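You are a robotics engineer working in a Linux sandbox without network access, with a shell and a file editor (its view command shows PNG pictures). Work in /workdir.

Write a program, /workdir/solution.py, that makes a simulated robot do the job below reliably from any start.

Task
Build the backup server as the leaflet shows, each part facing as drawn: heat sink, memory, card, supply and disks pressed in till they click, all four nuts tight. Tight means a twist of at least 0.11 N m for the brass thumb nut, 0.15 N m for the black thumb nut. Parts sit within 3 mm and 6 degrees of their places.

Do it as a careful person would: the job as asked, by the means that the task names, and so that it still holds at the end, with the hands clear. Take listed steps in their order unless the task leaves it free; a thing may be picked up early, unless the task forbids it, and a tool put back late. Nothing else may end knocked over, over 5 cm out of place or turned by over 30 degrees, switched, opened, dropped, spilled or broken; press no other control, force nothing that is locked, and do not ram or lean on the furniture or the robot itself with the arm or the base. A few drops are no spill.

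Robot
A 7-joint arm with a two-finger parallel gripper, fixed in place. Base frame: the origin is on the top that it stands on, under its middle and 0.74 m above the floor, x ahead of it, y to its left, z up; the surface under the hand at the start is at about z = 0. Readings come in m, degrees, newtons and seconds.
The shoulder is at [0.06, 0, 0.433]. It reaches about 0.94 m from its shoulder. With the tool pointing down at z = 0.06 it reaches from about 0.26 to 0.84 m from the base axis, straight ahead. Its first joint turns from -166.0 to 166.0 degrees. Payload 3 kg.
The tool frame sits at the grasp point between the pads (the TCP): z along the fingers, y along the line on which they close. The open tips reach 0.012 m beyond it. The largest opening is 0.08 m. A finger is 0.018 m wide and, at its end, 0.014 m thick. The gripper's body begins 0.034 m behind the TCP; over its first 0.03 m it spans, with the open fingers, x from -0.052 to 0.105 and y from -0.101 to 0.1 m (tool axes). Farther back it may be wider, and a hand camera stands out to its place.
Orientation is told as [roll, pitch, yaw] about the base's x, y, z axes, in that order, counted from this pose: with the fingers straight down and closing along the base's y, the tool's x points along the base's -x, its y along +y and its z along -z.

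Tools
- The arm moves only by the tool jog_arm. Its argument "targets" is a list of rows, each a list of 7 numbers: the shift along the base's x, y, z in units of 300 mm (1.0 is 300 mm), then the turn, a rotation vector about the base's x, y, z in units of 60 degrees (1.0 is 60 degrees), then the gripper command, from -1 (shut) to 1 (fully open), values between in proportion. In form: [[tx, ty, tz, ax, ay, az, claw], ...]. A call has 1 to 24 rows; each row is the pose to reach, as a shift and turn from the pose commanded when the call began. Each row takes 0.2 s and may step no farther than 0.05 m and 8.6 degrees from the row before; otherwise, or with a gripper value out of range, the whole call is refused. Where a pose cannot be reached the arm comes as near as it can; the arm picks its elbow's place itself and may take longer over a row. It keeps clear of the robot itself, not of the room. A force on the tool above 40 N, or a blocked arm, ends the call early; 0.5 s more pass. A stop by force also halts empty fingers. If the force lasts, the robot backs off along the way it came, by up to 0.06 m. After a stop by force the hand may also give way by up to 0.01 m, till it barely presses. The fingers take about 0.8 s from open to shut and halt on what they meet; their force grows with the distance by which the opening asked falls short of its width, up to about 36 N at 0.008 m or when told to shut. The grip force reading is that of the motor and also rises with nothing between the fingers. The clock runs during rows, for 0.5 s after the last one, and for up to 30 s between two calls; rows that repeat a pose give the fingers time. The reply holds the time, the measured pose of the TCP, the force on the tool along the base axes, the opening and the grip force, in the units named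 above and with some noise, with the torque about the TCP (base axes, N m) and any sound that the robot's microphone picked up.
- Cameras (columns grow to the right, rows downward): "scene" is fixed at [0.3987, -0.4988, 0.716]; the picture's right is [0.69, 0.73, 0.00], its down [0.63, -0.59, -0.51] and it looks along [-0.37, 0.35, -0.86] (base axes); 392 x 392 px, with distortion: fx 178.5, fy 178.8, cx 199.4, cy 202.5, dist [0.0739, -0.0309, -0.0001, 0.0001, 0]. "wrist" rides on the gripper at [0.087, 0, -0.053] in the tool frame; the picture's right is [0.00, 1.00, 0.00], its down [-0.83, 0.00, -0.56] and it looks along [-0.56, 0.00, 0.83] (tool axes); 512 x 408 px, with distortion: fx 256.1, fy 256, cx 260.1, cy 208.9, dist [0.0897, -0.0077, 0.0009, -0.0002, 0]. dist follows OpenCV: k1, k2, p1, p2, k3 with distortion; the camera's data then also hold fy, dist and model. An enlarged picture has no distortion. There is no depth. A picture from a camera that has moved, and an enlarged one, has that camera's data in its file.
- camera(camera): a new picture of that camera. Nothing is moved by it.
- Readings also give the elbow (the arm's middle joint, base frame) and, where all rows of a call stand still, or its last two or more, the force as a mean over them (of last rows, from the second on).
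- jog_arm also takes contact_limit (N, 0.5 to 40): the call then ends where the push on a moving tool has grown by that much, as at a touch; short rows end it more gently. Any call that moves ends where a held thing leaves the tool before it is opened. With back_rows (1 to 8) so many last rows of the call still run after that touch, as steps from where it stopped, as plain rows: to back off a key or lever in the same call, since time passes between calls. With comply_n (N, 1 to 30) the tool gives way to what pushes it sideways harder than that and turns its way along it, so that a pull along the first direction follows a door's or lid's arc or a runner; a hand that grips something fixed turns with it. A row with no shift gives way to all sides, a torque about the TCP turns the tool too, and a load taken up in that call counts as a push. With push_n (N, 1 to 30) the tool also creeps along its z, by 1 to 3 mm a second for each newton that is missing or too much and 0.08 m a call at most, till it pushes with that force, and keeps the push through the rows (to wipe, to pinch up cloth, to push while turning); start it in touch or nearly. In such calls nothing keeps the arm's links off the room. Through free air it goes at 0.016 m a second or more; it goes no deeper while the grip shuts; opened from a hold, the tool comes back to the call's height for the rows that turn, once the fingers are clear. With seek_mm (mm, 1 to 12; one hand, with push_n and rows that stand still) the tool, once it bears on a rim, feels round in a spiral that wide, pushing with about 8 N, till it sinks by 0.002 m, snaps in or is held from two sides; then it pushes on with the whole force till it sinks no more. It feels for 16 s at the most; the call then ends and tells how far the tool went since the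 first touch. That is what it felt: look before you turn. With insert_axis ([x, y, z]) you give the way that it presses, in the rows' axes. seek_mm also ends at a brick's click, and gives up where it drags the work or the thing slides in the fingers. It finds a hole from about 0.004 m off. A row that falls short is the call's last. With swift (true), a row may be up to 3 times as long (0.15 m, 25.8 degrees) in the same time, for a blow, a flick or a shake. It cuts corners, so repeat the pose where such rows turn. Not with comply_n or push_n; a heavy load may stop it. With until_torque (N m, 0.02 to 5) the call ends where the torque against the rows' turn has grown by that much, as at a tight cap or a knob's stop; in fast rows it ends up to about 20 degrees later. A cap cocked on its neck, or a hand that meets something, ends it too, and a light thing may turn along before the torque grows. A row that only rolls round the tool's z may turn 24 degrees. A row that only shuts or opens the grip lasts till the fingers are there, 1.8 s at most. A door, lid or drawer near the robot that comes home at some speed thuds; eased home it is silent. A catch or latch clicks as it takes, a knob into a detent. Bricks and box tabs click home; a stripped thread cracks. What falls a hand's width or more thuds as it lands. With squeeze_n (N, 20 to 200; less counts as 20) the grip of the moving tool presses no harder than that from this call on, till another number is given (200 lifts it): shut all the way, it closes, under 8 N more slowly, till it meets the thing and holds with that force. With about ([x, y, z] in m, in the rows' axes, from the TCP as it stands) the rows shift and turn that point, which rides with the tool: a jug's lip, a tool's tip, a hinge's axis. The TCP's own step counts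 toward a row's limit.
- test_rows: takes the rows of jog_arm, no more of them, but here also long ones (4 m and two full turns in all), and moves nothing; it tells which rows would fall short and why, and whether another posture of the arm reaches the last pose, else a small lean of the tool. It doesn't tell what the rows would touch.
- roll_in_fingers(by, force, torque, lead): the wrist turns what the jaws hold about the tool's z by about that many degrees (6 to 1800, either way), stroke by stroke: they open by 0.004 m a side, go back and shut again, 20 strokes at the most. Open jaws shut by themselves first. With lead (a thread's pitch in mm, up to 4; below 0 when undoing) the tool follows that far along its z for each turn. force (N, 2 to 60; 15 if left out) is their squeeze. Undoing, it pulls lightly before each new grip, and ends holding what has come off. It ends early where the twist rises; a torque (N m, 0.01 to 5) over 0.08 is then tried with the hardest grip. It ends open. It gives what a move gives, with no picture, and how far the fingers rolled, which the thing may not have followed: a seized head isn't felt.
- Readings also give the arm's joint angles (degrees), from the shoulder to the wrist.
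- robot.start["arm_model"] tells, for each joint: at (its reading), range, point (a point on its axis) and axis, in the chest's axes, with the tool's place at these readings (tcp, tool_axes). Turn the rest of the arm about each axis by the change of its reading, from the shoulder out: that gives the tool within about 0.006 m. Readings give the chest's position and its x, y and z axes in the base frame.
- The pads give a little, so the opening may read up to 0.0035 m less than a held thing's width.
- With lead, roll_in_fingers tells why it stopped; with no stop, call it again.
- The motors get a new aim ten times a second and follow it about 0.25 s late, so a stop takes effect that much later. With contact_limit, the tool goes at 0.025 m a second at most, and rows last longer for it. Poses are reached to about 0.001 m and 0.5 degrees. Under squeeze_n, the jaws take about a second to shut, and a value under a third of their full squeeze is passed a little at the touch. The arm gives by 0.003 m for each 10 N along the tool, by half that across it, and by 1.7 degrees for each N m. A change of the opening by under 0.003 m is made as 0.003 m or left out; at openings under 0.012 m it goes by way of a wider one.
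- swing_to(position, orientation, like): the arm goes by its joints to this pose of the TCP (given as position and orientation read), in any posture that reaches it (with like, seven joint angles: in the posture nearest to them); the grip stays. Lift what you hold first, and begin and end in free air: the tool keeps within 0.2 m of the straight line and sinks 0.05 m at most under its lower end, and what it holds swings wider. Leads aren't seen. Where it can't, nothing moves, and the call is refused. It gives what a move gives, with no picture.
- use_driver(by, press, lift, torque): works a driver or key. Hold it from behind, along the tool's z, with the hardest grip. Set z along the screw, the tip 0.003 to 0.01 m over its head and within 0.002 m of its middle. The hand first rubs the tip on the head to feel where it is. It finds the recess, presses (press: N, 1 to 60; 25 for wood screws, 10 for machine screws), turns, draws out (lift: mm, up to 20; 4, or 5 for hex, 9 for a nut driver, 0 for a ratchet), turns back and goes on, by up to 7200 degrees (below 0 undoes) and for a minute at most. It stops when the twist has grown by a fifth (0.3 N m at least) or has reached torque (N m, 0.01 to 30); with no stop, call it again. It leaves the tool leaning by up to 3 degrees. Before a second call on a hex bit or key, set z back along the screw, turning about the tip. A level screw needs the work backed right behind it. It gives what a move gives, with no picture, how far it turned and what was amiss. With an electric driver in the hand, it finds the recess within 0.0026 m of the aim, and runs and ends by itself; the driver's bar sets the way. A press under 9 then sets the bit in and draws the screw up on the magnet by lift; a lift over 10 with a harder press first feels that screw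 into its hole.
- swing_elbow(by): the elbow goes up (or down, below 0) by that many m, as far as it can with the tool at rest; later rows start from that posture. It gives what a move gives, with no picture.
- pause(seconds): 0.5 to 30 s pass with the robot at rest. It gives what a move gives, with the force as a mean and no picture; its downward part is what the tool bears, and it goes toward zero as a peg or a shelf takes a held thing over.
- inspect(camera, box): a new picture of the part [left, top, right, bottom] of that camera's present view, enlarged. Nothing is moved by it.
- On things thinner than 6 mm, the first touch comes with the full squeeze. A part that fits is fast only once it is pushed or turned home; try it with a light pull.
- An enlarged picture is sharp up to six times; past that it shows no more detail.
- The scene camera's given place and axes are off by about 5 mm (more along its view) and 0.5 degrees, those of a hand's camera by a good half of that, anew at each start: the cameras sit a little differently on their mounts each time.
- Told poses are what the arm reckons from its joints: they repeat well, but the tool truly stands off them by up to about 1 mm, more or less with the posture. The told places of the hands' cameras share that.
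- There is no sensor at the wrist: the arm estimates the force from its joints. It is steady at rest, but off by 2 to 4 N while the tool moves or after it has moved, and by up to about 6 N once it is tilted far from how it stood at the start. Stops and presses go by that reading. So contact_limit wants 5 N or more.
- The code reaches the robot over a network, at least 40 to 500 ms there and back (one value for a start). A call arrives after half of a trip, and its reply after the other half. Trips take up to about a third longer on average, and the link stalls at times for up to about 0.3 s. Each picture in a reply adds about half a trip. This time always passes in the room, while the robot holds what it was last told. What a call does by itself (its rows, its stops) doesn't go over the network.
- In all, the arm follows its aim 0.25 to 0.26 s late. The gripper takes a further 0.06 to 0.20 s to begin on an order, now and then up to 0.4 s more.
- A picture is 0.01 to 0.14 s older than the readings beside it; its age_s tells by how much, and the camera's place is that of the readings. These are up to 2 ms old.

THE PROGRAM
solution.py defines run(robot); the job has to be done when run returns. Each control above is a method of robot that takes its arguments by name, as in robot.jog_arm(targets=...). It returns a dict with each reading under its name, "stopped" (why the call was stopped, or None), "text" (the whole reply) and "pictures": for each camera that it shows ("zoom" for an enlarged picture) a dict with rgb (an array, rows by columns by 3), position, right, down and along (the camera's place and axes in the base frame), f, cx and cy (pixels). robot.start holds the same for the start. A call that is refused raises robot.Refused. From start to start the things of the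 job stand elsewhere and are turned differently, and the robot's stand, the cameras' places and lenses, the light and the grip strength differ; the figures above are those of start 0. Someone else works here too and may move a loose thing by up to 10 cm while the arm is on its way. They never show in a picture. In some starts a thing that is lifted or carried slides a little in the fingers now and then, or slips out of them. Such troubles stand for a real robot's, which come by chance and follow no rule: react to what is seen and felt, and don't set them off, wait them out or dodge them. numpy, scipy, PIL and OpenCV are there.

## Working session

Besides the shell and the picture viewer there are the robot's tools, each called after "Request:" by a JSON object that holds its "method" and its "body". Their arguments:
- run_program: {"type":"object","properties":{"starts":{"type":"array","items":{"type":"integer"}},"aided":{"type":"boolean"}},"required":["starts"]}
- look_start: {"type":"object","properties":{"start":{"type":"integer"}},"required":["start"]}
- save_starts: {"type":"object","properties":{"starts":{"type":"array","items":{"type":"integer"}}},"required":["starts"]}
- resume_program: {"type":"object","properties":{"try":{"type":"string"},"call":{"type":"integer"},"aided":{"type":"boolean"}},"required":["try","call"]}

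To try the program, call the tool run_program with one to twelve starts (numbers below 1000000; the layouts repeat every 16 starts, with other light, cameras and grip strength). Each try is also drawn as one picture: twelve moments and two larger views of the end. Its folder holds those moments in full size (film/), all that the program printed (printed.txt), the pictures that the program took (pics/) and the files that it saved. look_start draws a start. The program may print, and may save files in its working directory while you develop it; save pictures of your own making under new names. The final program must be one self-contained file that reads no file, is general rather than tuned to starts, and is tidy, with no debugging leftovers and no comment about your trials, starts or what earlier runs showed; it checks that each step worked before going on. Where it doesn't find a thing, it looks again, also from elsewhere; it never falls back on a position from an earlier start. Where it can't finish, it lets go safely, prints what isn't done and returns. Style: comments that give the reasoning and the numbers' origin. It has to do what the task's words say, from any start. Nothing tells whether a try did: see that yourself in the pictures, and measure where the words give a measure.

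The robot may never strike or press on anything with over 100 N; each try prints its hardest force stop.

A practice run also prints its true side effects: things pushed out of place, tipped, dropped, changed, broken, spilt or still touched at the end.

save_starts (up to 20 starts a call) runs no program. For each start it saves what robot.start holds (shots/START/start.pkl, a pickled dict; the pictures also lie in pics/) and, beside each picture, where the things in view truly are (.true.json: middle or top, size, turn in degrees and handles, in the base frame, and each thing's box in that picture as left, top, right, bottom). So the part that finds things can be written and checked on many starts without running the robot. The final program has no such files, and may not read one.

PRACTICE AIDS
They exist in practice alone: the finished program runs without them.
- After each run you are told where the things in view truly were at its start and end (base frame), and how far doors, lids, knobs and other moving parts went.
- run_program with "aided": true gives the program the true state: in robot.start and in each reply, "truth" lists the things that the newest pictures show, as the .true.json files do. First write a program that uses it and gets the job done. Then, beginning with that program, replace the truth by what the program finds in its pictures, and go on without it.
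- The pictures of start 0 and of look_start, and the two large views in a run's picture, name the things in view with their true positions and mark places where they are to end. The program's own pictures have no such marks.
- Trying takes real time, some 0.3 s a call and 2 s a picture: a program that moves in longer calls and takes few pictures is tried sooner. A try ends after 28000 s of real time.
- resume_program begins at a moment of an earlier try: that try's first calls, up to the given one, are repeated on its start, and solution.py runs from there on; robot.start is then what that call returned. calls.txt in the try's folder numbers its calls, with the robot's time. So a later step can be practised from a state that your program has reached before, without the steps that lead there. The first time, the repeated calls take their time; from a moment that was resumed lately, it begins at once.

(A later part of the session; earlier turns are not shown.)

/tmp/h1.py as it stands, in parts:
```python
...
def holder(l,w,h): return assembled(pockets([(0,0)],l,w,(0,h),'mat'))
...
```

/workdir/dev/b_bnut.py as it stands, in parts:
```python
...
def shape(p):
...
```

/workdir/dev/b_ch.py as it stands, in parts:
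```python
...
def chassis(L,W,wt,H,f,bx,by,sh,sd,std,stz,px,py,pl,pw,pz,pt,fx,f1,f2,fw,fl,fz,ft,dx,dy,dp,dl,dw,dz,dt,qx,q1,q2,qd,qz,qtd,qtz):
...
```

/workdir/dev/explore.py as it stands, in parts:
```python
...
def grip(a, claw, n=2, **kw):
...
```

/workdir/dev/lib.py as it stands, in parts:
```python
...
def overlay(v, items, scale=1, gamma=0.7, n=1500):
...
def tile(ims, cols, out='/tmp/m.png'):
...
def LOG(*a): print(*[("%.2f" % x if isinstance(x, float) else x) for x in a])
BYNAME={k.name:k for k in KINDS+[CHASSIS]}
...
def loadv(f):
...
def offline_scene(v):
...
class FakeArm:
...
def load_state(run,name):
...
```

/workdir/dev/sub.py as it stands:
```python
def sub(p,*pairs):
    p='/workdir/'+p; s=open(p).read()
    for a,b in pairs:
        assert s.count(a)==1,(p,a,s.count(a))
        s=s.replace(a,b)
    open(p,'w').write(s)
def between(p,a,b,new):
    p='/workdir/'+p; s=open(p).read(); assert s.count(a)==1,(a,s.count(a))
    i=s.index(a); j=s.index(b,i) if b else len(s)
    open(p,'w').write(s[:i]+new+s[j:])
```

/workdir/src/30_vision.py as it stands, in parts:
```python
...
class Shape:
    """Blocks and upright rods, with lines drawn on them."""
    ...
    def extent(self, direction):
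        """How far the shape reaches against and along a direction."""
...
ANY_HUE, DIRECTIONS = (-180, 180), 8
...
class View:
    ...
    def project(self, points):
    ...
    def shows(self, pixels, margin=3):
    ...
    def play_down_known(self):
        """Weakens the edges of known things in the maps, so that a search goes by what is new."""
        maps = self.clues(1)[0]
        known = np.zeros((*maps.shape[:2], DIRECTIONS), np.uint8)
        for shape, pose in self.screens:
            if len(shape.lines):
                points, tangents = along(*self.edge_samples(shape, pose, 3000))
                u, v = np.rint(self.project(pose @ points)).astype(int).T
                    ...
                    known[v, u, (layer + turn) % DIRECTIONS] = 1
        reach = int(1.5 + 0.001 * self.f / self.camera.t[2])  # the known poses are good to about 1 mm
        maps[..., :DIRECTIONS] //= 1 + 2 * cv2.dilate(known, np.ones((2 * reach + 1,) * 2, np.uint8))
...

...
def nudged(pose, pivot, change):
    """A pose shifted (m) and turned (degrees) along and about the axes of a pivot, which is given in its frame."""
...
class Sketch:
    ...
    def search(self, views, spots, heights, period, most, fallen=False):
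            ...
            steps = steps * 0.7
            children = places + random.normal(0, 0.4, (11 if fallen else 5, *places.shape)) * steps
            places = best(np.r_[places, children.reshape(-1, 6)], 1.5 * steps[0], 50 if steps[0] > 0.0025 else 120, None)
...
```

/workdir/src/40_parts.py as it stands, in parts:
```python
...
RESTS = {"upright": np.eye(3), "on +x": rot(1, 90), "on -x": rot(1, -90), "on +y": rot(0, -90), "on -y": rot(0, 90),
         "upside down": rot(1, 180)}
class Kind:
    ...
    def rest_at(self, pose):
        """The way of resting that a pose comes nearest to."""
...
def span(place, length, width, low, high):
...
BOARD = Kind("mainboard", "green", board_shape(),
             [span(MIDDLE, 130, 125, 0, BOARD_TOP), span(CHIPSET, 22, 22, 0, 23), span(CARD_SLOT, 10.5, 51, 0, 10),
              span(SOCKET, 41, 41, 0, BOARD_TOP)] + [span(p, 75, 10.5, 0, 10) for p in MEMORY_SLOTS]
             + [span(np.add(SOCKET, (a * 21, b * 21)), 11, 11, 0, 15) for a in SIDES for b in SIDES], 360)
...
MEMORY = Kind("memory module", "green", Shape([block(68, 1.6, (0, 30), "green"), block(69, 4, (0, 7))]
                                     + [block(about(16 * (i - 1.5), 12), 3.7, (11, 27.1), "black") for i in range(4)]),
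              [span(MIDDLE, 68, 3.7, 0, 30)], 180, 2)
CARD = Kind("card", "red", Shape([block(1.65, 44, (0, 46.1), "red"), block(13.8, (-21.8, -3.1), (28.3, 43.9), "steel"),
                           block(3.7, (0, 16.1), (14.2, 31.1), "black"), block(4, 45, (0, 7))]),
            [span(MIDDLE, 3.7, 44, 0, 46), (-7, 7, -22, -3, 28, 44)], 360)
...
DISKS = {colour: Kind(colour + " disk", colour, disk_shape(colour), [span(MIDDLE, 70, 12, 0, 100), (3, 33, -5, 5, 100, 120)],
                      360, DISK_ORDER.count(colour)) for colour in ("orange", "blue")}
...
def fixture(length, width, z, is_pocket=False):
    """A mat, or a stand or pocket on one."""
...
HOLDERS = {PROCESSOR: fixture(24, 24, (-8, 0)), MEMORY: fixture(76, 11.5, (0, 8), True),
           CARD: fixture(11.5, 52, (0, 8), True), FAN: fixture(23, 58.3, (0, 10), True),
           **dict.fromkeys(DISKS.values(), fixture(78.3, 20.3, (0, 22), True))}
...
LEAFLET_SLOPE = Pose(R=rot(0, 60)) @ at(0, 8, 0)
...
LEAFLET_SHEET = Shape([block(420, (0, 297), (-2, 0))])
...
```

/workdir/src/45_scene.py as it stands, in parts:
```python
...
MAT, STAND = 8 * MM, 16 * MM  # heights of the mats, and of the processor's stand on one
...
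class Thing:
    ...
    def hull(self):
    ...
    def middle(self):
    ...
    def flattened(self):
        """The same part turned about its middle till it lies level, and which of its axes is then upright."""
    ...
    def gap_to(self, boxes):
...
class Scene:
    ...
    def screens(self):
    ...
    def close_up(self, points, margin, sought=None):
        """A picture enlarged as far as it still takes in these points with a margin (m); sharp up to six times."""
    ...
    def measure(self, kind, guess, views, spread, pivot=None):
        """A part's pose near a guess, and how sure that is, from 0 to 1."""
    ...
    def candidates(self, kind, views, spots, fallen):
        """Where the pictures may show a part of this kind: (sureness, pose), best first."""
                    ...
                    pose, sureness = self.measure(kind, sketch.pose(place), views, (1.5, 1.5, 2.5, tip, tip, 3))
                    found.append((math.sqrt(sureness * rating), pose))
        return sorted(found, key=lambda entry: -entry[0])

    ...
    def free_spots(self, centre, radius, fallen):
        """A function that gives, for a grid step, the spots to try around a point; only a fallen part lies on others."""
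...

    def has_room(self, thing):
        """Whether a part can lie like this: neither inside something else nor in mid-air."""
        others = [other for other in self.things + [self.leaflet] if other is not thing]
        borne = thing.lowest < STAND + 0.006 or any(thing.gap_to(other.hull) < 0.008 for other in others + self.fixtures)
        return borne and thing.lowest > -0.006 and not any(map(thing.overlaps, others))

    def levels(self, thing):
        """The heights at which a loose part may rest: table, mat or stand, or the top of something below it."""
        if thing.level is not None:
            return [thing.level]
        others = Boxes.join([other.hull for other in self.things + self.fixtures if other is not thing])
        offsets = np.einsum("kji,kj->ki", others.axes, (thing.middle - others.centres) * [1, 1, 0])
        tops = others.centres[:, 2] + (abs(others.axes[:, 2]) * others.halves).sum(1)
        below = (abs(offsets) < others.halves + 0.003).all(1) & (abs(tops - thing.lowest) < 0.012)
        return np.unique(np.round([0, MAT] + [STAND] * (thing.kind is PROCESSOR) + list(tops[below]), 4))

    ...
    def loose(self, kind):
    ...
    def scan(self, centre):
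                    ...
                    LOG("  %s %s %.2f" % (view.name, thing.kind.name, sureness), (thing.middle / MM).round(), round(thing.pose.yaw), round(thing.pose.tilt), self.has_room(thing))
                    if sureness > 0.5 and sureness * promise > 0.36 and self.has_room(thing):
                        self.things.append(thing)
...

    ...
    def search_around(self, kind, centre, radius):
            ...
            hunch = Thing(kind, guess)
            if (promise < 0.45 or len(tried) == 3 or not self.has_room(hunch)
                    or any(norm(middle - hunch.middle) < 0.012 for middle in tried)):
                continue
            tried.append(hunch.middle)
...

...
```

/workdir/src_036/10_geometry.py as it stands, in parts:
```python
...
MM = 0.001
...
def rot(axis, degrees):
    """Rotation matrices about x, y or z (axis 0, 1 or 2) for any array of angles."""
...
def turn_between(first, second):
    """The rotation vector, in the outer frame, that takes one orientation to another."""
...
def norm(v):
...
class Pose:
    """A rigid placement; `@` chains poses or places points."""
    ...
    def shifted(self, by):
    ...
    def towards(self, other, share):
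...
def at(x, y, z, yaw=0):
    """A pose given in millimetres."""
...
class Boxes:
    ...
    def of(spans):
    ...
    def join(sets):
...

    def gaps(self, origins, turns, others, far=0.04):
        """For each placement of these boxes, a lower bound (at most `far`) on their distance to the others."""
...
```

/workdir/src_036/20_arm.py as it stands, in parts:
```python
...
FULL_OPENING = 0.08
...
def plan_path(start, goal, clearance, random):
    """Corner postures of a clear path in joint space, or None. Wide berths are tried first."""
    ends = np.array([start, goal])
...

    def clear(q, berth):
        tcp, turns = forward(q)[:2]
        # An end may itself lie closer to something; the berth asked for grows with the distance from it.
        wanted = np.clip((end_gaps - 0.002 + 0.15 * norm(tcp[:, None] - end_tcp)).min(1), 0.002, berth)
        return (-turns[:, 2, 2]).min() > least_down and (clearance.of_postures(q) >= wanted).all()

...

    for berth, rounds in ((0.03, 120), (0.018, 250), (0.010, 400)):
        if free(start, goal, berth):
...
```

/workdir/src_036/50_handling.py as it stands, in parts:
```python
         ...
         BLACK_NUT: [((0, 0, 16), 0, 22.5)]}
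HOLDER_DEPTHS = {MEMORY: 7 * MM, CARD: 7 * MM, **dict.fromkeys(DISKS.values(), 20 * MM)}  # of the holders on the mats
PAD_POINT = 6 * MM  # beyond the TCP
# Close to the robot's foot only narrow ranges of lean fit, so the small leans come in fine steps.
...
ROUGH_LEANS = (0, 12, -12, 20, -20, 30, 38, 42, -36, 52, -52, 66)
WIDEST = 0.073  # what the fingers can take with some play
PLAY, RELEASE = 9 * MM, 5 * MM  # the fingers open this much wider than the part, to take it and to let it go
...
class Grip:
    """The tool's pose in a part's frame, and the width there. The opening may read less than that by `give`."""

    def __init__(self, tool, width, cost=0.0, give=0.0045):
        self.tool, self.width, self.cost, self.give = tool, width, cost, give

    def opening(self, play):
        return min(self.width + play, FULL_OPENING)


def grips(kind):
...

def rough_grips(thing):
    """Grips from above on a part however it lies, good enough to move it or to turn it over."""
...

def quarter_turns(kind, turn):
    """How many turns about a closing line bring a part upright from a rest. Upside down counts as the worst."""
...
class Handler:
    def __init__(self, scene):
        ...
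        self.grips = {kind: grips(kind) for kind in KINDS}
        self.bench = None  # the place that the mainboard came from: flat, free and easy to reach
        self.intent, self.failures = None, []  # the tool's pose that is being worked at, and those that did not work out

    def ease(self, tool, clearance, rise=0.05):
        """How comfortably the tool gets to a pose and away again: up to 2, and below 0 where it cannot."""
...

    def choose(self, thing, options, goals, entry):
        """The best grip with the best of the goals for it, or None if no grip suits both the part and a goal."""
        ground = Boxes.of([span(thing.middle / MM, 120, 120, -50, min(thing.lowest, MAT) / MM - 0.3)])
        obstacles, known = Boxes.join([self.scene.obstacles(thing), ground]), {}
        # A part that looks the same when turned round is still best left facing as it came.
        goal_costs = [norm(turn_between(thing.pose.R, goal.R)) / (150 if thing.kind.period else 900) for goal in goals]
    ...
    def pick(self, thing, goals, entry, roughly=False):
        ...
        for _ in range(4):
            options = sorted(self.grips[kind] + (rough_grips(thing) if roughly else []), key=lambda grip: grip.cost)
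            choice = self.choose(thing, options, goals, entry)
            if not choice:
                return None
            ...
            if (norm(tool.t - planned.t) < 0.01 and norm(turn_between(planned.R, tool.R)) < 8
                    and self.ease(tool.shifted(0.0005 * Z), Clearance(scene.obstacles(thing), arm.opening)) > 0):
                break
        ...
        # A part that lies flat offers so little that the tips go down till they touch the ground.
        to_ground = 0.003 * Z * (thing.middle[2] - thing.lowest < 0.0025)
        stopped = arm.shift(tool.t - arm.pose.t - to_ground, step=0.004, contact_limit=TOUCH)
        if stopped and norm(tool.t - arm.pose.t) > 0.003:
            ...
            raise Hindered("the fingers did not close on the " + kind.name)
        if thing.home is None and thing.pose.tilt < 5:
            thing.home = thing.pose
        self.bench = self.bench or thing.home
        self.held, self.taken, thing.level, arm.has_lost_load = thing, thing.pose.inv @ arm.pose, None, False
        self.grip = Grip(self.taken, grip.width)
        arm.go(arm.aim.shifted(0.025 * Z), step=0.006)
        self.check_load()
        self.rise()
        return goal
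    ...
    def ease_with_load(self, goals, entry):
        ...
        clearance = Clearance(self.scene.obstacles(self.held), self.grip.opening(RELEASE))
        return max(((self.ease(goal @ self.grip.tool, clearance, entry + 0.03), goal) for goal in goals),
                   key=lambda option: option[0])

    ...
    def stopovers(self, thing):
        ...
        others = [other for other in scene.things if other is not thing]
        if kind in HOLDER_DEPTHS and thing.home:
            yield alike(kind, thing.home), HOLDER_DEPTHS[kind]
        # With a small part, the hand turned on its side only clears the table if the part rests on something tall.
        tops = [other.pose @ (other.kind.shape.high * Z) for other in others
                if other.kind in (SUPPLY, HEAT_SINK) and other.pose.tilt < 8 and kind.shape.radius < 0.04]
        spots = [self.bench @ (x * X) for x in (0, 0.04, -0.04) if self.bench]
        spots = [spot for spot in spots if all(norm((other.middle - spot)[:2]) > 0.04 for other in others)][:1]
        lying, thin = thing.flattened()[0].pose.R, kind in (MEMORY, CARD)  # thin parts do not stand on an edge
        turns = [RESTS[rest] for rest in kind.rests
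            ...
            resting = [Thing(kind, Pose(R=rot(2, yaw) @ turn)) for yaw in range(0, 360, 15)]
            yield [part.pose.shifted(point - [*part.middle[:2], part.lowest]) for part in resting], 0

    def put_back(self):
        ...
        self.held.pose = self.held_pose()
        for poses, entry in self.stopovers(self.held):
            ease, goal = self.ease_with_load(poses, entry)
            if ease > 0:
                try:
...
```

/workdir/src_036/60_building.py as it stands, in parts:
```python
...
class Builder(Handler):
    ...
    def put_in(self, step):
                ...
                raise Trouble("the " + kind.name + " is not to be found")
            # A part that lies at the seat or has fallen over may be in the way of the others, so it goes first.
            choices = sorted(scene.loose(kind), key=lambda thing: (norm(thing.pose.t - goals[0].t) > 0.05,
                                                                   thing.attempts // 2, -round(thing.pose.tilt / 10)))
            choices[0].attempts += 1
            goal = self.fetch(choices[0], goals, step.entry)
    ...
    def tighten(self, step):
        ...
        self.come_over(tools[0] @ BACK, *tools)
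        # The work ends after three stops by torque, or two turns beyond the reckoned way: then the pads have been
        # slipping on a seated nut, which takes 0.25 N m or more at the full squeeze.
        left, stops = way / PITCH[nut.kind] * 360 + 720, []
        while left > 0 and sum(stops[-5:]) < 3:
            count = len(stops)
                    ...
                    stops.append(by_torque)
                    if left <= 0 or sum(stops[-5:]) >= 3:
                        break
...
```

```bash
cd /workdir && export OPENBLAS_NUM_THREADS=1 && cat > /tmp/e3.py <<'E'
exec(open('/workdir/dev/sub.py').read())
sub('src/30_vision.py',('(11 if fallen else 5, *places.shape)','(11, *places.shape)'))
sub('src/20_arm.py',('''    def clear(q, berth):
        tcp, turns = forward(q)[:2]
''','''    def clear(q, berth):
        tcp, turns = forward(q)[:2]
        if tcp[:, 2].max() > end_tcp[:, 2].max() + headroom:
            return False
'''),
('''    for berth, rounds in ((0.03, 120), (0.018, 250), (0.010, 400)):''','''    for berth, headroom, rounds in ((0.03, 0.1, 120), (0.02, 0.14, 200), (0.018, 0.3, 200), (0.010, 1, 400)):'''),
('or None. Wide berths are tried first.','or None. Low paths with a wide berth are tried first.'))
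sub('src/50_handling.py',('''HOLDER_DEPTHS = {MEMORY: 7 * MM, CARD: 7 * MM, **dict.fromkeys(DISKS.values(), 20 * MM)}  # of the holders on the mats
''',''),
('''    """The tool's pose in a part's frame, and the width there. The opening may read less than that by `give`."""

    def __init__(self, tool, width, cost=0.0, give=0.0045):
        self.tool, self.width, self.cost, self.give = tool, width, cost, give

    def opening(self, play):
        return min(self.width + play, FULL_OPENING)
''','''    """The tool's pose in a part's frame, and the width there. The opening may read less than that by `give`."""

    def __init__(self, tool, width, cost=0.0, give=0.0045, square=None):
        self.tool, self.width, self.cost, self.give = tool, width, cost, give
        self.square = square  # for a rough grip: the tool's pose if the pads turn the part square to them

    def opening(self, play):
        return min(self.width + play, FULL_OPENING)
'''))
between('src/50_handling.py','def rough_grips(','def quarter_turns','''def rough_grips(thing, obstacles):
    """Grips from above on a part however it lies, good enough to move it or to turn it over."""
    kind, R, found = thing.kind, thing.pose.R, []
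    up = np.argmax(abs(R[2]))
    first, upward = np.eye(3)[(up + 1) % 3], np.eye(3)[up] * np.sign(R[2, up])
    is_round = kind.period == 0 and up == 2
    for turn in range(0, 360, 15 if is_round else 90):
        # In the part's frame: along the pads, along the closing line, and up.
        axes = np.stack([first, np.cross(upward, first), upward], 1) @ rot(2, turn)
        low, high = np.array([kind.shape.extent(axis) for axis in axes.T]).T
        size, roll = high - low, math.degrees(math.asin(R[2] @ axes[:, 1]))
        # Where room is short the hand may come askew, or level over a part that slants.
        skews = [0 * Z] + [angle * Z for angle in (15, -15, 30, -30) if not is_round] + [-roll * X] * (3 < abs(roll) < 25)
        for skew, lean, aside in itertools.product(skews, ROUGH_LEANS, (0, -0.27, 0.27)):
            angle = math.radians(norm(skew))
            width = size[1] / math.cos(angle) + min(0.018, size[0 if skew[2] else 2]) * math.tan(angle)
            if width > WIDEST:
                continue
            # The tips' lowest corner goes to some depth, and the middle of what the pads then cover goes on the spot.
            turned, corner = tool_turn(0, lean), np.array([-9 * np.sign(lean), 0, 12]) * MM
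            inwards, sunk = turned @ (PAD_POINT * Z - corner), size[1] / 2 * abs(math.sin(math.radians(skew[0])))
            depths = ROUGH_DEPTHS[ROUGH_DEPTHS < size[2] + 0.004]
            spot = (low + high) / 2 + aside * size * X
            tips = spot - np.minimum(1, np.minimum(depths, size[2]) / 2 / inwards[2])[:, None] * inwards
            tips[:, 2] = high[2] - depths - sunk
            squares = [Pose(R=axes) @ Pose(tip - turned @ corner, turned) for tip in tips]
            tools = [nudged(Pose(), Pose(axes @ spot, axes), np.r_[0, 0, 0, skew]) @ square for square in squares]
            clear = fingers(min(width + PLAY, FULL_OPENING)).gaps(*stack([thing.pose @ t for t in tools]), obstacles, 0.003)
            i = np.argmax(clear > 0.0012)
            if clear[i] > 0.0012 and HAND.gaps(*stack([tools[i]]), kind.hull)[0] > 0.002:
                shallow = max(0, 1 - depths[i] / min(size[2] - 0.001, 0.01))
                cost = 1.8 + abs(lean) / 60 + 1.5 * abs(aside) + 2 * shallow + norm(skew) ** 0.5 / 4
                found.append(Grip(tools[i], width, cost, width - 0.6 * size[1], squares[i]))
    return found


''')
sub('src/50_handling.py',
('''WIDEST = 0.073''','''ROUGH_DEPTHS = np.array([17, 14, 12, 10, 8.5, 7, 6, 5, 4, 3, 2]) * MM  # below the part's top; the deepest clear one counts
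WIDEST = 0.073'''),
('''    def choose(self, thing, options, goals, entry):
        """The best grip with the best of the goals for it, or None if no grip suits both the part and a goal."""
        ground = Boxes.of([span(thing.middle / MM, 120, 120, -50, min(thing.lowest, MAT) / MM - 0.3)])
        obstacles, known = Boxes.join([self.scene.obstacles(thing), ground]), {}
''','''    def choose(self, thing, goals, entry, roughly):
        """The best grip with the best of the goals for it, or None if no grip suits both the part and a goal."""
        obstacles, known = self.scene.obstacles(thing), {}
        options = sorted(self.grips[thing.kind] + (self.rough_grips(thing) if roughly else []), key=lambda grip: grip.cost)
'''),
('''    def ease(self, tool, clearance, rise=0.05):''','''    def rough_grips(self, thing):
        if self.rough[0] is not thing.pose:
            # The ground that a part lies on counts, even where no mat is known.
            ground = Boxes.of([span(thing.middle / MM, 120, 120, -50, min(thing.lowest, MAT) / MM - 0.3)])
            self.rough = thing.pose, rough_grips(thing, Boxes.join([self.scene.obstacles(thing), ground]))
        return self.rough[1]

    def ease(self, tool, clearance, rise=0.05):'''),
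('''        self.bench = None  #''','''        self.rough = None, []  # the pose that rough grips were last worked out for, and those grips
        self.bench = None  #'''),
('''            options = sorted(self.grips[kind] + (rough_grips(thing) if roughly else []), key=lambda grip: grip.cost)
            choice = self.choose(thing, options, goals, entry)
''','''            choice = self.choose(thing, goals, entry, roughly)
'''),
('''                    and self.ease(tool.shifted(0.0005 * Z), Clearance''','''                    and self.ease(tool.shifted(0.001 * Z), Clearance'''),
('''        to_ground = 0.003 * Z * (thing.middle[2] - thing.lowest < 0.0025)
''','''        to_ground = 0.003 * Z * (grip.square is not None and thing.middle[2] - thing.lowest < 0.004)
'''),
('''        if thing.home is None and thing.pose.tilt < 5:
            thing.home = thing.pose
        self.bench = self.bench or thing.home
        self.held, self.taken, thing.level, arm.has_lost_load = thing, thing.pose.inv @ arm.pose, None, False
        self.grip = Grip(self.taken, grip.width)
        arm.go(arm.aim.shifted(0.025 * Z), step=0.006)
        self.check_load()
''','''        self.bench = self.bench or thing.flattened()[0].pose
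        self.held, self.taken, arm.has_lost_load = thing, thing.pose.inv @ arm.pose, False
        self.grip = Grip(self.taken, grip.width if grip.square is None else arm.width + 0.001)
        thing.level, thing.views = None, []
        arm.go(arm.aim.shifted(0.025 * Z), step=0.006)
        self.check_load()
        if grip.square is not None:  # the pads may have turned the part square to them, or part of the way
            view = scene.close_up(self.held_pose() @ kind.shape.corners, 0.018, thing)
            guesses = [arm.pose @ (self.taken @ Pose().towards(grip.tool.inv @ grip.square, share)).inv for share in (0, 0.5, 1)]
            found = [scene.measure(kind, guess, [view], (1.5, 1, 1.5, 3, 3, 3), self.taken @ Pose(PAD_POINT * Z)) for guess in guesses]
            pose, sureness = max(found, key=lambda entry: entry[1])
            LOG("  rough", view.name, [round(float(f[1]), 2) for f in found], (self.held_pose().inv @ pose).t / MM, turn_between(self.held_pose().R, pose.R))
            if sureness > 0.4:
                self.grip.tool = self.taken = pose.inv @ arm.pose
'''),
('''        if kind in HOLDER_DEPTHS and thing.home:
            yield alike(kind, thing.home), HOLDER_DEPTHS[kind]
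''','''
        def free(poses):
            taken = Boxes.join([other.hull for other in others + scene.fixtures if other.kind is not HOLDERS.get(kind)])
            return list(itertools.compress(poses, kind.hull.gaps(*stack([p.shifted(0.004 * Z) for p in poses]), taken) > 0.002))

        holders = [pose for holder in scene.fixtures if holder.kind is HOLDERS.get(kind) for pose in alike(kind, holder.pose)]
        if holders:
            yield free(holders), HOLDERS[kind].shape.high[2]
'''),
('''        spots = [self.bench @ (x * X) for x in (0, 0.04, -0.04) if self.bench]
        spots = [spot for spot in spots if all(norm((other.middle - spot)[:2]) > 0.04 for other in others)][:1]
''','''        spots = [self.bench @ (x * X) for x in (0, 0.04, -0.04) if self.bench]
        spots = [spot for spot in spots if all(norm((other.middle - spot)[:2]) > 0.04 for other in others)][:1]
'''),
('''            yield [part.pose.shifted(point - [*part.middle[:2], part.lowest]) for part in resting], 0
''','''            yield free([part.pose.shifted(point - [*part.middle[:2], part.lowest]) for part in resting]), 0
'''),
('''        for poses, entry in self.stopovers(self.held):
            ease, goal = self.ease_with_load(poses, entry)
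''','''        for poses, entry in self.stopovers(self.held):
            ease, goal = self.ease_with_load(poses, entry)
'''),
('''for goal in goals),
                   key=lambda option: option[0])''','''for goal in goals),
                   key=lambda option: option[0], default=(-1, None))'''),
)
sub('src/60_building.py',('''            # A part that lies at the seat or has fallen over may be in the way of the others, so it goes first.
            choices = sorted(scene.loose(kind), key=lambda thing: (norm(thing.pose.t - goals[0].t) > 0.05,
                                                                   thing.attempts // 2, -round(thing.pose.tilt / 10)))
''','''            # A part that lies at the seat or has been dropped may be in the way of the others, so it goes first.
            # Then come those that stand upright, which leaves more room to turn the others over.
            choices = sorted(scene.loose(kind), key=lambda thing: (norm(thing.pose.t - goals[0].t) > 0.05,
                                                                   thing.attempts // 2, not thing.views, thing.pose.tilt > 45))
'''),
('''        # The work ends after three stops by torque, or two turns beyond the reckoned way: then the pads have been
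        # slipping on a seated nut, which takes 0.25 N m or more at the full squeeze.
''','''        # The torque reading is noisy, so the work ends only when six of eight strokes stop by it, or two turns beyond
        # the reckoned way: then the pads have been slipping on a seated nut, which at the full squeeze takes 0.15 N m
        # or more on a brass nut and 0.2 N m or more on a black one.
'''),
('while left > 0 and sum(stops[-5:]) < 3:','while left > 0 and sum(stops[-8:]) < 6:'),
('if left <= 0 or sum(stops[-5:]) >= 3:','if left <= 0 or sum(stops[-8:]) >= 6:'))
E
python3 /tmp/e3.py; grep -n "home\b" src/*.py | grep -v "went home"; cat dev/t_plan.py | head -30
cat > dev/t_fallen.py <<'E'
exec(open('/workdir/dev/lib.py').read())
# usage: t_fallen.py run kind first,first,... : the fallen search on saved groups of four quarter views
run,kind=sys.argv[1],BYNAME[sys.argv[2]]
views=[loadv(f'/workdir/runs/{run}/v{int(f)+i:03d}.pkl') for f in sys.argv[3].split(',') for i in range(4)]
s=offline_scene(views[0]); t0=time.time()
for v in views: v.play_down_known()
t1=time.time(); c=views[0].camera; centre=c.t-c.R[:,2]*c.t[2]/c.R[2,2]
found=s.candidates(kind,views,s.free_spots(centre,0.2,True),True); print('t',round(t1-t0),round(time.time()-t1))
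for p,pose in found[:6]: th=Thing(kind,pose); print(round(p,2),(th.middle/MM).round(1),round(pose.yaw),round(pose.tilt),s.has_room(th))
ims=[overlay(v,[(kind.shape,p) for _,p in found[:1]],0.75,n=150) for v in views if found and v.shows(v.project(found[0][1]@kind.shape.middle))]
if ims: tile(ims,4)
E
python3 - <<'E'
exec(open('/workdir/dev/lib.py').read())
for run,a,b in (('036_start4',87,112),('036_start7',110,149),('036_start9',141,150)):
    print(run,[(i,round(v.f)) for i in range(a,b+1) for v in [loadv(f'/workdir/runs/{run}/v{i:03d}.pkl')] if v.f<600])
E
```

```text
exec(open('/workdir/dev/lib.py').read())
# usage: t_plan.py run checkpoint : plans all grips offline
s=load_state(sys.argv[1],sys.argv[2]); b=Builder(s); FakeArm.can_reach=lambda *a:True; b.bench=next(t.pose for t in s.things if t.kind is BOARD)
if len(sys.argv)>3:
    d=np.array([float(sys.argv[3]),0,0])*MM; s.chassis.pose=s.chassis.pose.shifted(d); s.leaflet.pose=s.leaflet.pose.shifted(d)
for step in leaflet_steps():
    loose=s.loose(step.kind)
    if not loose: print('missing',step.kind.name); continue
    t=min(loose,key=lambda t:t.pose.tilt); t0=time.time()
    if t.pose.tilt>30: t.pose=b.bench
    c=b.choose(t,b.grips[step.kind],alike(step.kind,b.seat(step)),step.entry)
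    if not c: print('NO GRIP',step.kind.name)
    t.pose=b.seat(step); t.fitted=True
    if step.kind in PITCH:
        try: t.pose=t.pose.shifted(step.slack*Z); b.turning_grip(t,step.slack,Clearance(s.obstacles(t),b.grips[t.kind][0].opening(7*MM)))
        except Trouble as e: print(e)
    if time.time()-t0>2: print('   t',time.time()-t0)
036_start4 [(87, 540), (88, 540), (89, 539), (90, 539), (92, 540), (93, 540), (94, 539), (95, 539), (105, 540), (106, 540), (107, 539), (108, 539)]
036_start7 [(110, 540), (111, 540), (112, 539), (113, 539), (123, 540), (124, 540), (125, 539), (126, 539), (137, 540), (138, 540), (139, 539), (140, 539), (145, 540), (146, 540), (147, 539), (148, 539)]
036_start9 [(141, 540), (142, 540), (143, 539), (144, 539)]
```

```bash
cd /workdir && export OPENBLAS_NUM_THREADS=1 && python3 dev/t_fallen.py 036_start4 processor 87,92; cp /tmp/m.png /tmp/m1.png; python3 dev/t_fallen.py 036_start4 processor 92,105;  python3 dev/t_fallen.py 036_start7 processor 110,123; cp /tmp/m.png /tmp/m2.png; python3 dev/t_fallen.py 036_start7 processor 137,145; python3 dev/t_fallen.py 036_start9 "blue disk" 141;  python3 dev/t_fallen.py 036_start9 "orange disk" 141; python3 -c "
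import cv2,numpy as np
a,b=[cv2.imread(f) for f in ('/tmp/m1.png','/tmp/m2.png')]; cv2.imwrite('/tmp/m.png',np.vstack([a,b]))"
```

```text
t 1 10
0.66 [261.8 109.3  35.9] -180 31 True
0.65 [405.   59.7  63.6] 93 82 False
0.62 [427.8 226.9  46.2] -81 80 True
0.61 [437.8 228.3  36.8] 23 42 False
0.61 [404.   60.9  65.8] 155 113 False
0.61 [415.1  99.8  14. ] 71 68 False
t 1 12
0.66 [411.2  31.   80.8] -173 97 False
0.65 [264.  109.6  33.8] 90 40 True
0.64 [414.9  26.8  77.7] -17 105 False
0.64 [402.6 136.1  37. ] 74 50 True
0.63 [397.9 126.3  42.4] -65 122 True
0.63 [264.  109.7  33.2] -90 40 False
t 1 12
0.85 [281.3 218.   11.7] -164 180 True
0.73 [398.1 208.6  81.4] -165 71 False
0.73 [398.  208.6  81.5] 15 71 False
0.72 [399.5 208.7  77.3] 94 71 False
0.7 [410.5 173.8  47.8] 89 71 False
0.7 [397.4 197.9  84. ] 89 71 False
t 1 8
0.9 [281.8 217.6  10. ] -164 178 True
0.87 [410.4 208.3  40. ] -84 67 True
0.86 [409.9 217.   40.5] -63 67 True
0.86 [394.6 214.3  77.8] -80 68 False
0.86 [400.6 208.   63.8] -149 68 False
0.86 [408.1 214.4  45.2] 117 67 True
t 0 7
0.82 [ 192.8 -257.    23. ] -15 87 True
0.73 [ 182.1 -215.2   11.7] 154 133 False
0.7 [ 217.9 -282.8   55.1] -146 100 True
0.69 [ 220.4 -263.1   42.4] -166 95 False
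0.61 [ 170.5 -217.3   29.4] -20 148 False
0.61 [ 205.5 -275.3   79.5] -19 83 False
t 0 4
0.49 [ 297.5 -167.3   88.1] -90 4 False
0.45 [ 309.7 -191.    74.6] 83 30 False
0.44 [ 311.7 -203.1   80.6] 82 37 False
0.42 [ 300.9 -212.9   98.2] 82 38 False
0.42 [ 307.6 -167.    61. ] 70 50 False
0.42 [ 305.6 -176.8   75.1] -96 20 False
```

View /tmp/m.png

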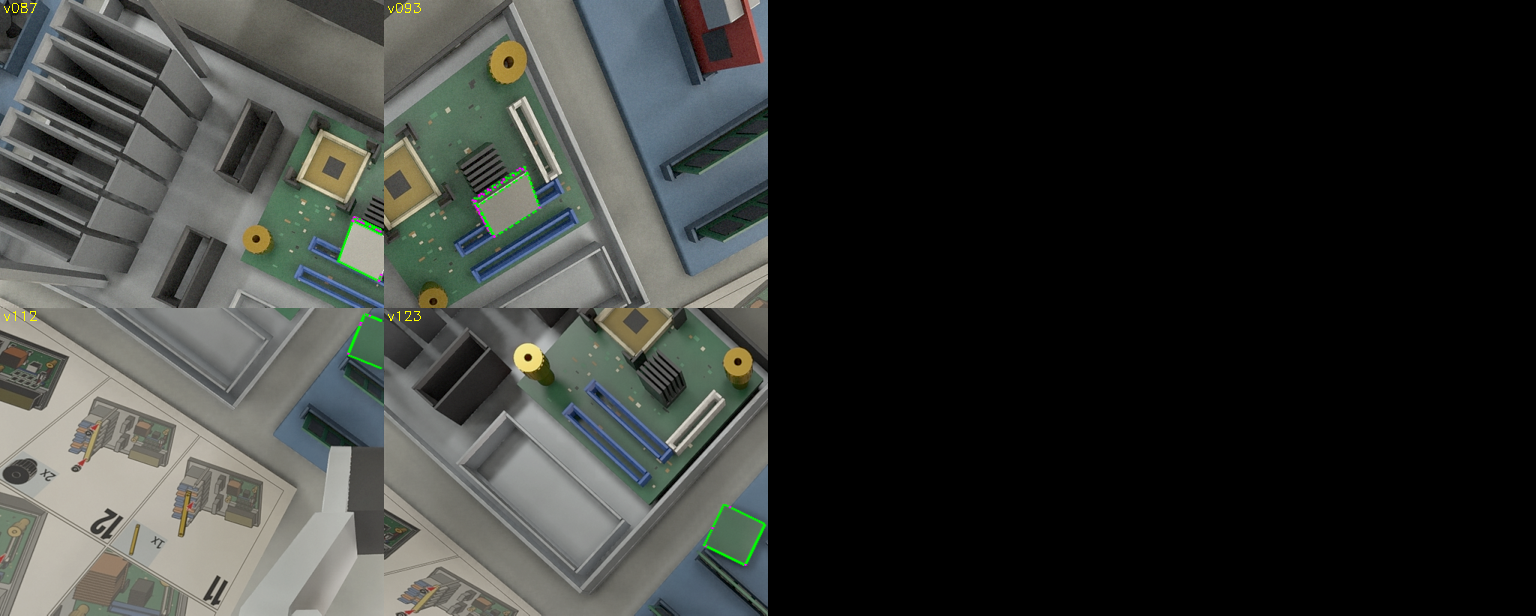

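```bash
cd /workdir && export OPENBLAS_NUM_THREADS=1 && python3 - <<'E'
exec(open('/workdir/dev/sub.py').read())
sub('dev/t_fallen.py',("for _,p in found[:1]],0.75,n=150) for v in views if found and v.shows(v.project(found[0][1]@kind.shape.middle))]","for _,p in found[:N]],0.75,n=150) for v in views if any(v.shows(v.project(p@kind.shape.middle)) for _,p in found[:N])]"),("s=offline_scene(views[0]);","N=int(sys.argv[4]) if sys.argv[4:] else 1; s=offline_scene(views[0]); s.leaflet=load_state(run,'s').leaflet\nfor v in views: v.screens.append((LEAFLET_SHEET,s.leaflet.pose@LEAFLET_SLOPE))\n"),(" t0=time.time()","t0=time.time()"))
E
python3 dev/t_fallen.py 036_start4 processor 92,105 6 >/dev/null; cp /tmp/m.png /tmp/m1.png;  python3 dev/t_fallen.py 036_start7 processor 137,145 6; python3 -c "
import cv2,numpy as np
a,b=[cv2.imread(f) for f in ('/tmp/m1.png','/tmp/m.png')]; cv2.imwrite('/tmp/m.png',np.vstack([a,b]))"
```

```text
t 1 7
0.9 [281.6 217.2   8.5] -164 175 True
0.87 [408.8 201.   44.3] -87 67 False
0.86 [407.2 217.2  47. ] 67 67 False
0.86 [413.  213.3  33.4] -175 68 True
0.84 [401.5 203.8  61.9] 63 68 False
0.84 [402.8 211.7  58.1] -81 68 False
```

View /tmp/m.png

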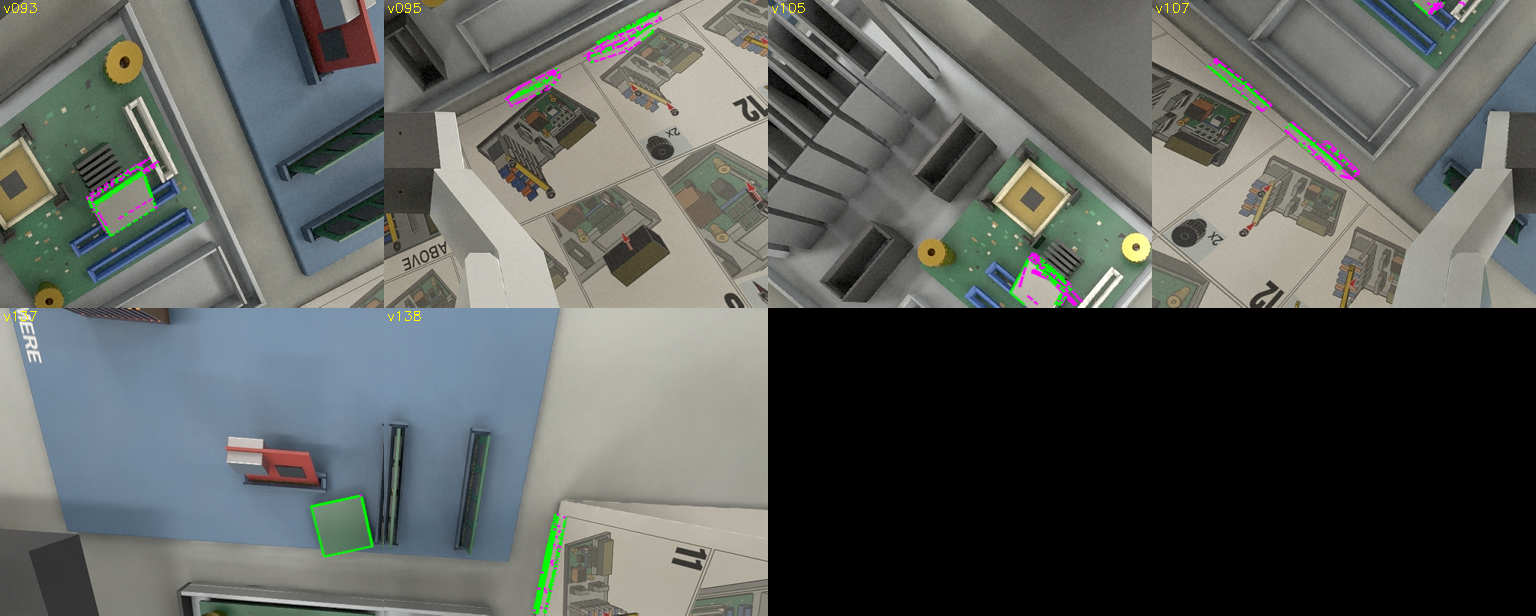

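```bash
cd /workdir && export OPENBLAS_NUM_THREADS=1 && cat > /tmp/e4.py <<'E'
exec(open('/workdir/dev/sub.py').read())
sub('src/30_vision.py',('''        known = np.zeros((*maps.shape[:2], DIRECTIONS), np.uint8)
        for shape, pose in self.screens:
            if len(shape.lines):
''','''        known, covered = np.zeros((*maps.shape[:2], DIRECTIONS), np.uint8), np.zeros(maps.shape[:2], np.uint8)
        for shape, pose in self.screens:
            if not len(shape.lines):  # the fingers, the robot's plate and the leaflet: whatever shows on them is known
                for corners in shape.centres[:, None] + shape.halves[:, None] * Shape.CORNERS:
                    cv2.fillConvexPoly(covered, cv2.convexHull(self.project(pose @ corners).astype(np.int32)), 1)
            else:
'''),
('''        reach = int(1.5 + 0.001''','''        known |= covered[..., None]
        reach = int(1.5 + 0.001'''))
sub('src/10_geometry.py',('''    def gaps(self, origins, turns, others, far=0.04):''','''    def lattice(self, spacing):
        """Points throughout the boxes."""
        return np.concatenate([
            centre + np.array(list(itertools.product(*(np.linspace(-h, h, 2 + int(2 * h / spacing)) for h in half)))) @ axes.T
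            for centre, axes, half in zip(self.centres, self.axes, self.halves)])

    def distances(self, points):
        local = np.einsum("kji,nkj->nki", self.axes, points[:, None] - self.centres)
        return norm(np.maximum(abs(local) - self.halves, 0)).min(1)

    def gaps(self, origins, turns, others, far=0.04):'''))
between('src/45_scene.py','    def has_room(','    def levels(','''    def has_room(self, thing):
        others = [other for other in self.things + [self.leaflet] if other is not thing]
        return thing.lowest > -0.006 and not any(map(thing.overlaps, others))

    def likelihood(self, thing):
        """Whether a part can lie like this: 0 inside something else, 1 if its middle is over what it touches.
        Between these is a part that seems to hang in the air, for it may lie on something unknown."""
        if not self.has_room(thing) or thing.gap_to(self.obstacles(thing)) > 0.02:
            return 0
        points = thing.hull.lattice(0.004)
        touching = points[self.obstacles(thing).distances(points) < 0.004, :2].astype(np.float32)
        is_borne = len(touching) and cv2.pointPolygonTest(cv2.convexHull(touching), tuple(thing.middle[:2]), True) > -0.004
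        return 1 if is_borne else 0.85

''')
sub('src/45_scene.py',('''sureness * promise > 0.36 and self.has_room(thing):''','''sureness * promise > 0.36 and self.has_room(thing) and thing.lowest < STAND + 0.006:'''),
('''                    found.append((math.sqrt(sureness * rating), pose))
''','''                    likely = self.likelihood(Thing(kind, pose)) if fallen else 1
                    found.append((math.sqrt(sureness * rating) * likely, pose))
'''),
('''            if (promise < 0.45 or len(tried) == 3 or not self.has_room(hunch)
                    or any(norm(middle - hunch.middle) < 0.012 for middle in tried)):
''','''            if promise < 0.45 or len(tried) == 3 or any(norm(middle - hunch.middle) < 0.012 for middle in tried):
'''))
E
python3 /tmp/e4.py; for a in "036_start4 processor 87,92" "036_start4 processor 92,105" "036_start7 processor 137,145"; do python3 dev/t_fallen.py $a | head -4; done; python3 dev/t_fallen.py 036_start9 "blue disk" 141 | head -4
cat > dev/t_rough.py <<'E'
exec(open('/workdir/dev/lib.py').read())
# plans the way from a fallen pose to the seat offline, stopover by stopover
FakeArm.can_reach=lambda *a:True
_LOG=LOG; LOG=lambda *a:None
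def plan(s,b,step,t,say=print):
    goals=alike(t.kind,b.seat(step)); visited=[]; out=[]
    def tell(c,name): g=c[0]; out.append('%s(c%.1f w%.0f z%.0f)'%(name,g.cost,g.width/MM,Thing(t.kind,c[1]).lowest/MM))
    for _ in range(5):
        c=b.choose(t,goals,step.entry,False)
        if c: tell(c,'SEAT'); return True,out
        visited.append(Thing(t.kind,t.pose))
        for poses,depth in b.stopovers(t):
            poses=[p for p in poses if not any(norm(p@t.kind.shape.middle-x.middle)<0.01 and norm(turn_between(p.R,x.pose.R))<55 for x in visited)]
            c=poses and b.choose(t,poses,depth,True)
            if c: tell(c,'holder' if depth else t.kind.rest_at(c[1])); t.pose=c[1]; break
        else: break
    return False,out+['STUCK',len(b.rough[1])]
def stage(run,i):
    s=load_state(run,'s'); steps=leaflet_steps(); b=Builder(s); b.bench=next(t.pose for t in s.things if t.kind is BOARD)
    c=s.chassis.pose; s.fixtures=s.fixtures or [Thing(fixture(256,300,(0,8)),c@at(-325,-20,0)),Thing(fixture(256,320,(0,8)),c@at(310,-22,0))]+[Thing(HOLDERS[t.kind],t.pose) for t in s.things if t.kind in HOLDERS and t.pose.t[2]>0.005]
    for st in steps[:i]: t=s.loose(st.kind)[0]; t.pose=b.seat(st); t.fitted=True
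    return s,b,steps[i],s.loose(steps[i].kind)[0]
def drop(s,t,xy,rest,yaw):
    p=Thing(t.kind,Pose(R=rot(2,yaw)@RESTS[rest])); p.pose=p.pose.shifted(np.r_[xy,0.2]-[*p.middle[:2],p.lowest]); o=s.obstacles(t)
    while True:
        g=p.gap_to(o)
        if g<0.0002: break
        p.pose=p.pose.shifted(-g*Z)
    t.pose=p.pose
if __name__=='__main__':
    rnd=np.random.default_rng(int(sys.argv[2]))
    for i,rests in ((3,['upside down']),(4,['on +x','on +y','upside down']),(5,['on +y']),(7,['on +x']),(8,['on +y','upside down']),(9,['on +x']),(11,['on +y','on -y']),(15,['on +y']),(17,['on +x','upside down']),(1,['on +x']),(18,['on +x'])):
        for rest in rests:
            s,b,step,t=stage(sys.argv[1],i); home=t.middle[:2]
            for _ in range(50):
                drop(s,t,home+rnd.normal(0,0.05,2),rest,rnd.uniform(0,360))
                if t.lowest<0.01 and t.hull.gaps(np.zeros((1,3)),np.eye(3)[None],Boxes.of([(-300,145,-130,215,0,101)]))[0]>0: break
            m=(t.middle/MM).round(); t0=time.time(); print(t.kind.name,rest,m,*plan(s,b,step,t),round(time.time()-t0),flush=True)
E
(timeout 500 python3 dev/t_rough.py 036_start0 1 > /tmp/a.txt 2>&1 &); timeout 500 python3 dev/t_rough.py 036_start9 2 | tr -d "',"; cat /tmp/a.txt | tr -d "',"
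```

```text
t 1 11
0.74 [176.5 194.9  16.5] 180 100 True
0.71 [169.5 195.1  15.8] -41 101 True
0.68 [261.8 109.4  35.6] 0 29 True
t 1 11
0.65 [261.5 109.6  34.8] -90 28 True
0.64 [261.5 109.6  34.7] 0 28 True
0.64 [263.9 109.6  33.7] -179 40 True
t 1 7
0.76 [281.8 217.5   9.7] -164 177 True
0.66 [281.7 217.4  12.6] -168 152 True
0.66 [281.8 217.7  13.8] -70 150 True
t 0 6
0.7 [ 192.8 -257.    22.8] -15 87 True
0.59 [ 193.9 -258.6   28.1] -15 86 True
0.49 [ 199.9 -261.4   33.4] -23 79 True
processor upside down [ 38. 454.   3.] False [on +x(c3.2 w34 z50) on +x(c1.8 w6 z8) on +x(c1.5 w34 z8) on +x(c1.5 w34 z8) on +x(c1.5 w34 z8) STUCK 720] 139
heat sink on +x [132. 342.  31.] True [upright(c1.9 w46 z8) SEAT(c1.4 w46 z24)] 7
heat sink on +y [144. 254.  31.] True [on +y(c2.0 w46 z8) upright(c2.9 w46 z8) SEAT(c1.4 w46 z24)] 16
heat sink upside down [155. 321.  24.] True [on +x(c3.7 w53 z50) upright(c2.8 w46 z8) SEAT(c1.4 w46 z24)] 26
processor upside down [228. 406.  11.] False [on +x(c3.2 w34 z48) on +x(c1.7 w34 z8) on +x(c1.5 w34 z8) on +x(c1.5 w34 z8) on +x(c1.8 w34 z8) STUCK 720] 132
heat sink on +x [144. 340.  31.] True [upright(c1.9 w46 z8) SEAT(c0.6 w46 z24)] 3
heat sink on +y [183. 324.  31.] True [upright(c2.0 w46 z48) SEAT(c0.6 w46 z24)] 11
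heat sink upside down [224. 297.  24.] True [on +x(c2.4 w46 z48) upright(c4.0 w53 z8) SEAT(c0.6 w46 z24)] 26
Traceback (most recent call last):
  File "/workdir/dev/t_rough.py" line 38 in <module>
    m=(t.middle/MM).round(); t0=time.time(); print(t.kind.namerestm*plan(sbstept)round(time.time()-t0)flush=True)
                                                                       ~~~~^^^^^^^^^^^^
  File "/workdir/dev/t_rough.py" line 12 in plan
    for posesdepth in b.stopovers(t):
                       ~~~~~~~~~~~^^^
  File "/workdir/src/50_handling.py" line 365 in stopovers
    turns = sorted(turns key=lambda turn: quarter_turns(kind turn)) + [lying] * (not thin or abs(lying[2 2]) < 0.5)
                                                                        ~~~~~~~~^~~~~~~~~~~~~~~~~~~~~~~~~~~~~~~~~~~~~~
TypeError: cant multiply sequence by non-int of type numpy.boolTraceback (most recent call last):
  File "/workdir/dev/t_rough.py", line 38, in <module>
    m=(t.middle/MM).round(); t0=time.time(); print(t.kind.name,rest,m,*plan(s,b,step,t),round(time.time()-t0),flush=True)
                                                                       ~~~~^^^^^^^^^^^^
  File "/workdir/dev/t_rough.py", line 12, in plan
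    for poses,depth in b.stopovers(t):
                       ~~~~~~~~~~~^^^
  File "/workdir/src/50_handling.py", line 365, in stopovers
    turns = sorted(turns, key=lambda turn: quarter_turns(kind, turn)) + [lying] * (not thin or abs(lying[2, 2]) < 0.5)
                                                                        ~~~~~~~~^~~~~~~~~~~~~~~~~~~~~~~~~~~~~~~~~~~~~~
TypeError: can't multiply sequence by non-int of type 'numpy.bool'
```

```bash
cd /workdir && export OPENBLAS_NUM_THREADS=1 && sed -i 's/\[lying\] \* (not thin or abs(lying\[2, 2\]) < 0.5)/[lying] * bool(not thin or abs(lying[2, 2]) < 0.5)/' src/50_handling.py && grep -n "\] \* (" src/*.py | cut -c1-170; sed -i "s/((3,\['upside down'\]),(4,\['on +x','on +y','upside down'\]),(5,/((5,/" dev/t_rough.py; (timeout 550 python3 dev/t_rough.py 036_start0 1 > /tmp/a.txt 2>&1 &); timeout 550 python3 dev/t_rough.py 036_start9 2 | tr -d "',"; cat /tmp/a.txt | tr -d "',"
```

```text
src/45_scene.py:149:        heights = np.arange(0, 0.07, 0.02) if fallen else [0, MAT] + [STAND] * (kind is PROCESSOR)
src/45_scene.py:246:        return np.unique(np.round([0, MAT] + [STAND] * (thing.kind is PROCESSOR) + list(tops[below]), 4))
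src/45_scene.py:251:        for guess in [thing.pose] + [thing.pose @ at(0, 0, 0, 180)] * (kind.period == 360):
src/50_handling.py:69:        skews = [0 * Z] + [angle * Z for angle in (15, -15, 30, -30) if not is_round] + [-roll * X] * (3 < abs(roll) < 25)
src/60_building.py:199:                stopped = arm.run_rows(back, [opening] * (len(back) - 1) + [0])
memory module on +y [239. 284.  10.] True [on +y(c2.5 w69 z50) SEAT(c2.3 w68 z18)] 5
card on +x [229. 233.  15.] True [on +x(c3.0 w46 z50) on +x(c2.8 w53 z50) holder(c2.7 w44 z8) SEAT(c0.0 w14 z18)] 27
power supply on +y [ 109. -249.   30.] True [on +x(c2.4 w40 z8) SEAT(c1.6 w43 z8)] 3
power supply upside down [ 121. -338.   28.] True [on +x(c2.4 w43 z8) SEAT(c1.6 w43 z8)] 4
fan on +x [ 186. -351.   16.] True [upright(c2.7 w50 z48) SEAT(c0.9 w15 z8)] 6
blue disk on +y [ 251. -327.  134.] True [holder(c1.3 w29 z8) SEAT(c0.0 w29 z8)] 3
blue disk on -y [ 246. -369.   36.] False [STUCK 38] 2
orange disk on +y [ 494. -408.    6.] True [on +y(c1.8 w71 z8) holder(c2.7 w71 z8) SEAT(c0.2 w70 z8)] 7
clamp bar on +x [ 264. -488.   16.] True [on +y(c2.7 w10 z8) SEAT(c1.9 w16 z109)] 4
clamp bar upside down [ 413. -487.   13.] True [on +y(c2.3 w16 z8) SEAT(c1.9 w16 z109)] 3
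brass thumb nut on +x [170. 218.  17.] False [STUCK 682] 14
black thumb nut on +x [  77. -490.   11.] True [upright(c2.9 w24 z48) SEAT(c0.9 w22 z119)] 17
memory module on +y [293. 238.  10.] True [on +y(c2.5 w69 z48) SEAT(c2.3 w68 z18)] 3
card on +x [279. 258.  15.] True [on +x(c2.8 w53 z48) on +x(c3.2 w64 z48) SEAT(c2.7 w44 z18)] 34
power supply on +y [  52. -392.   22.] True [on +x(c2.7 w40 z8) SEAT(c1.6 w43 z8)] 4
power supply upside down [ 166. -287.   28.] True [on +x(c4.2 w60 z8) SEAT(c1.6 w43 z8)] 6
fan on +x [ 193. -297.   15.] True [upright(c2.4 w51 z48) SEAT(c0.2 w50 z8)] 12
blue disk on +y [ 329. -377.  134.] True [holder(c1.2 w29 z8) SEAT(c0.4 w70 z8)] 3
blue disk on -y [ 285. -356.   32.] True [on -y(c2.2 w71 z8) upright(c2.4 w71 z8) SEAT(c0.4 w70 z8)] 5
orange disk on +y [ 498. -463.   14.] True [holder(c2.0 w70 z8) SEAT(c0.0 w29 z8)] 2
clamp bar on +x [ 392. -536.   16.] True [on +y(c2.3 w10 z8) SEAT(c1.9 w16 z109)] 3
clamp bar upside down [ 353. -462.   13.] True [on +y(c2.3 w16 z8) SEAT(c1.9 w16 z109)] 3
brass thumb nut on +x [194. 225.  17.] True [upright(c2.5 w18 z48) SEAT(c0.0 w18 z18)] 8
black thumb nut on +x [ 169. -428.   19.] True [SEAT(c1.8 w22 z119)] 2
```

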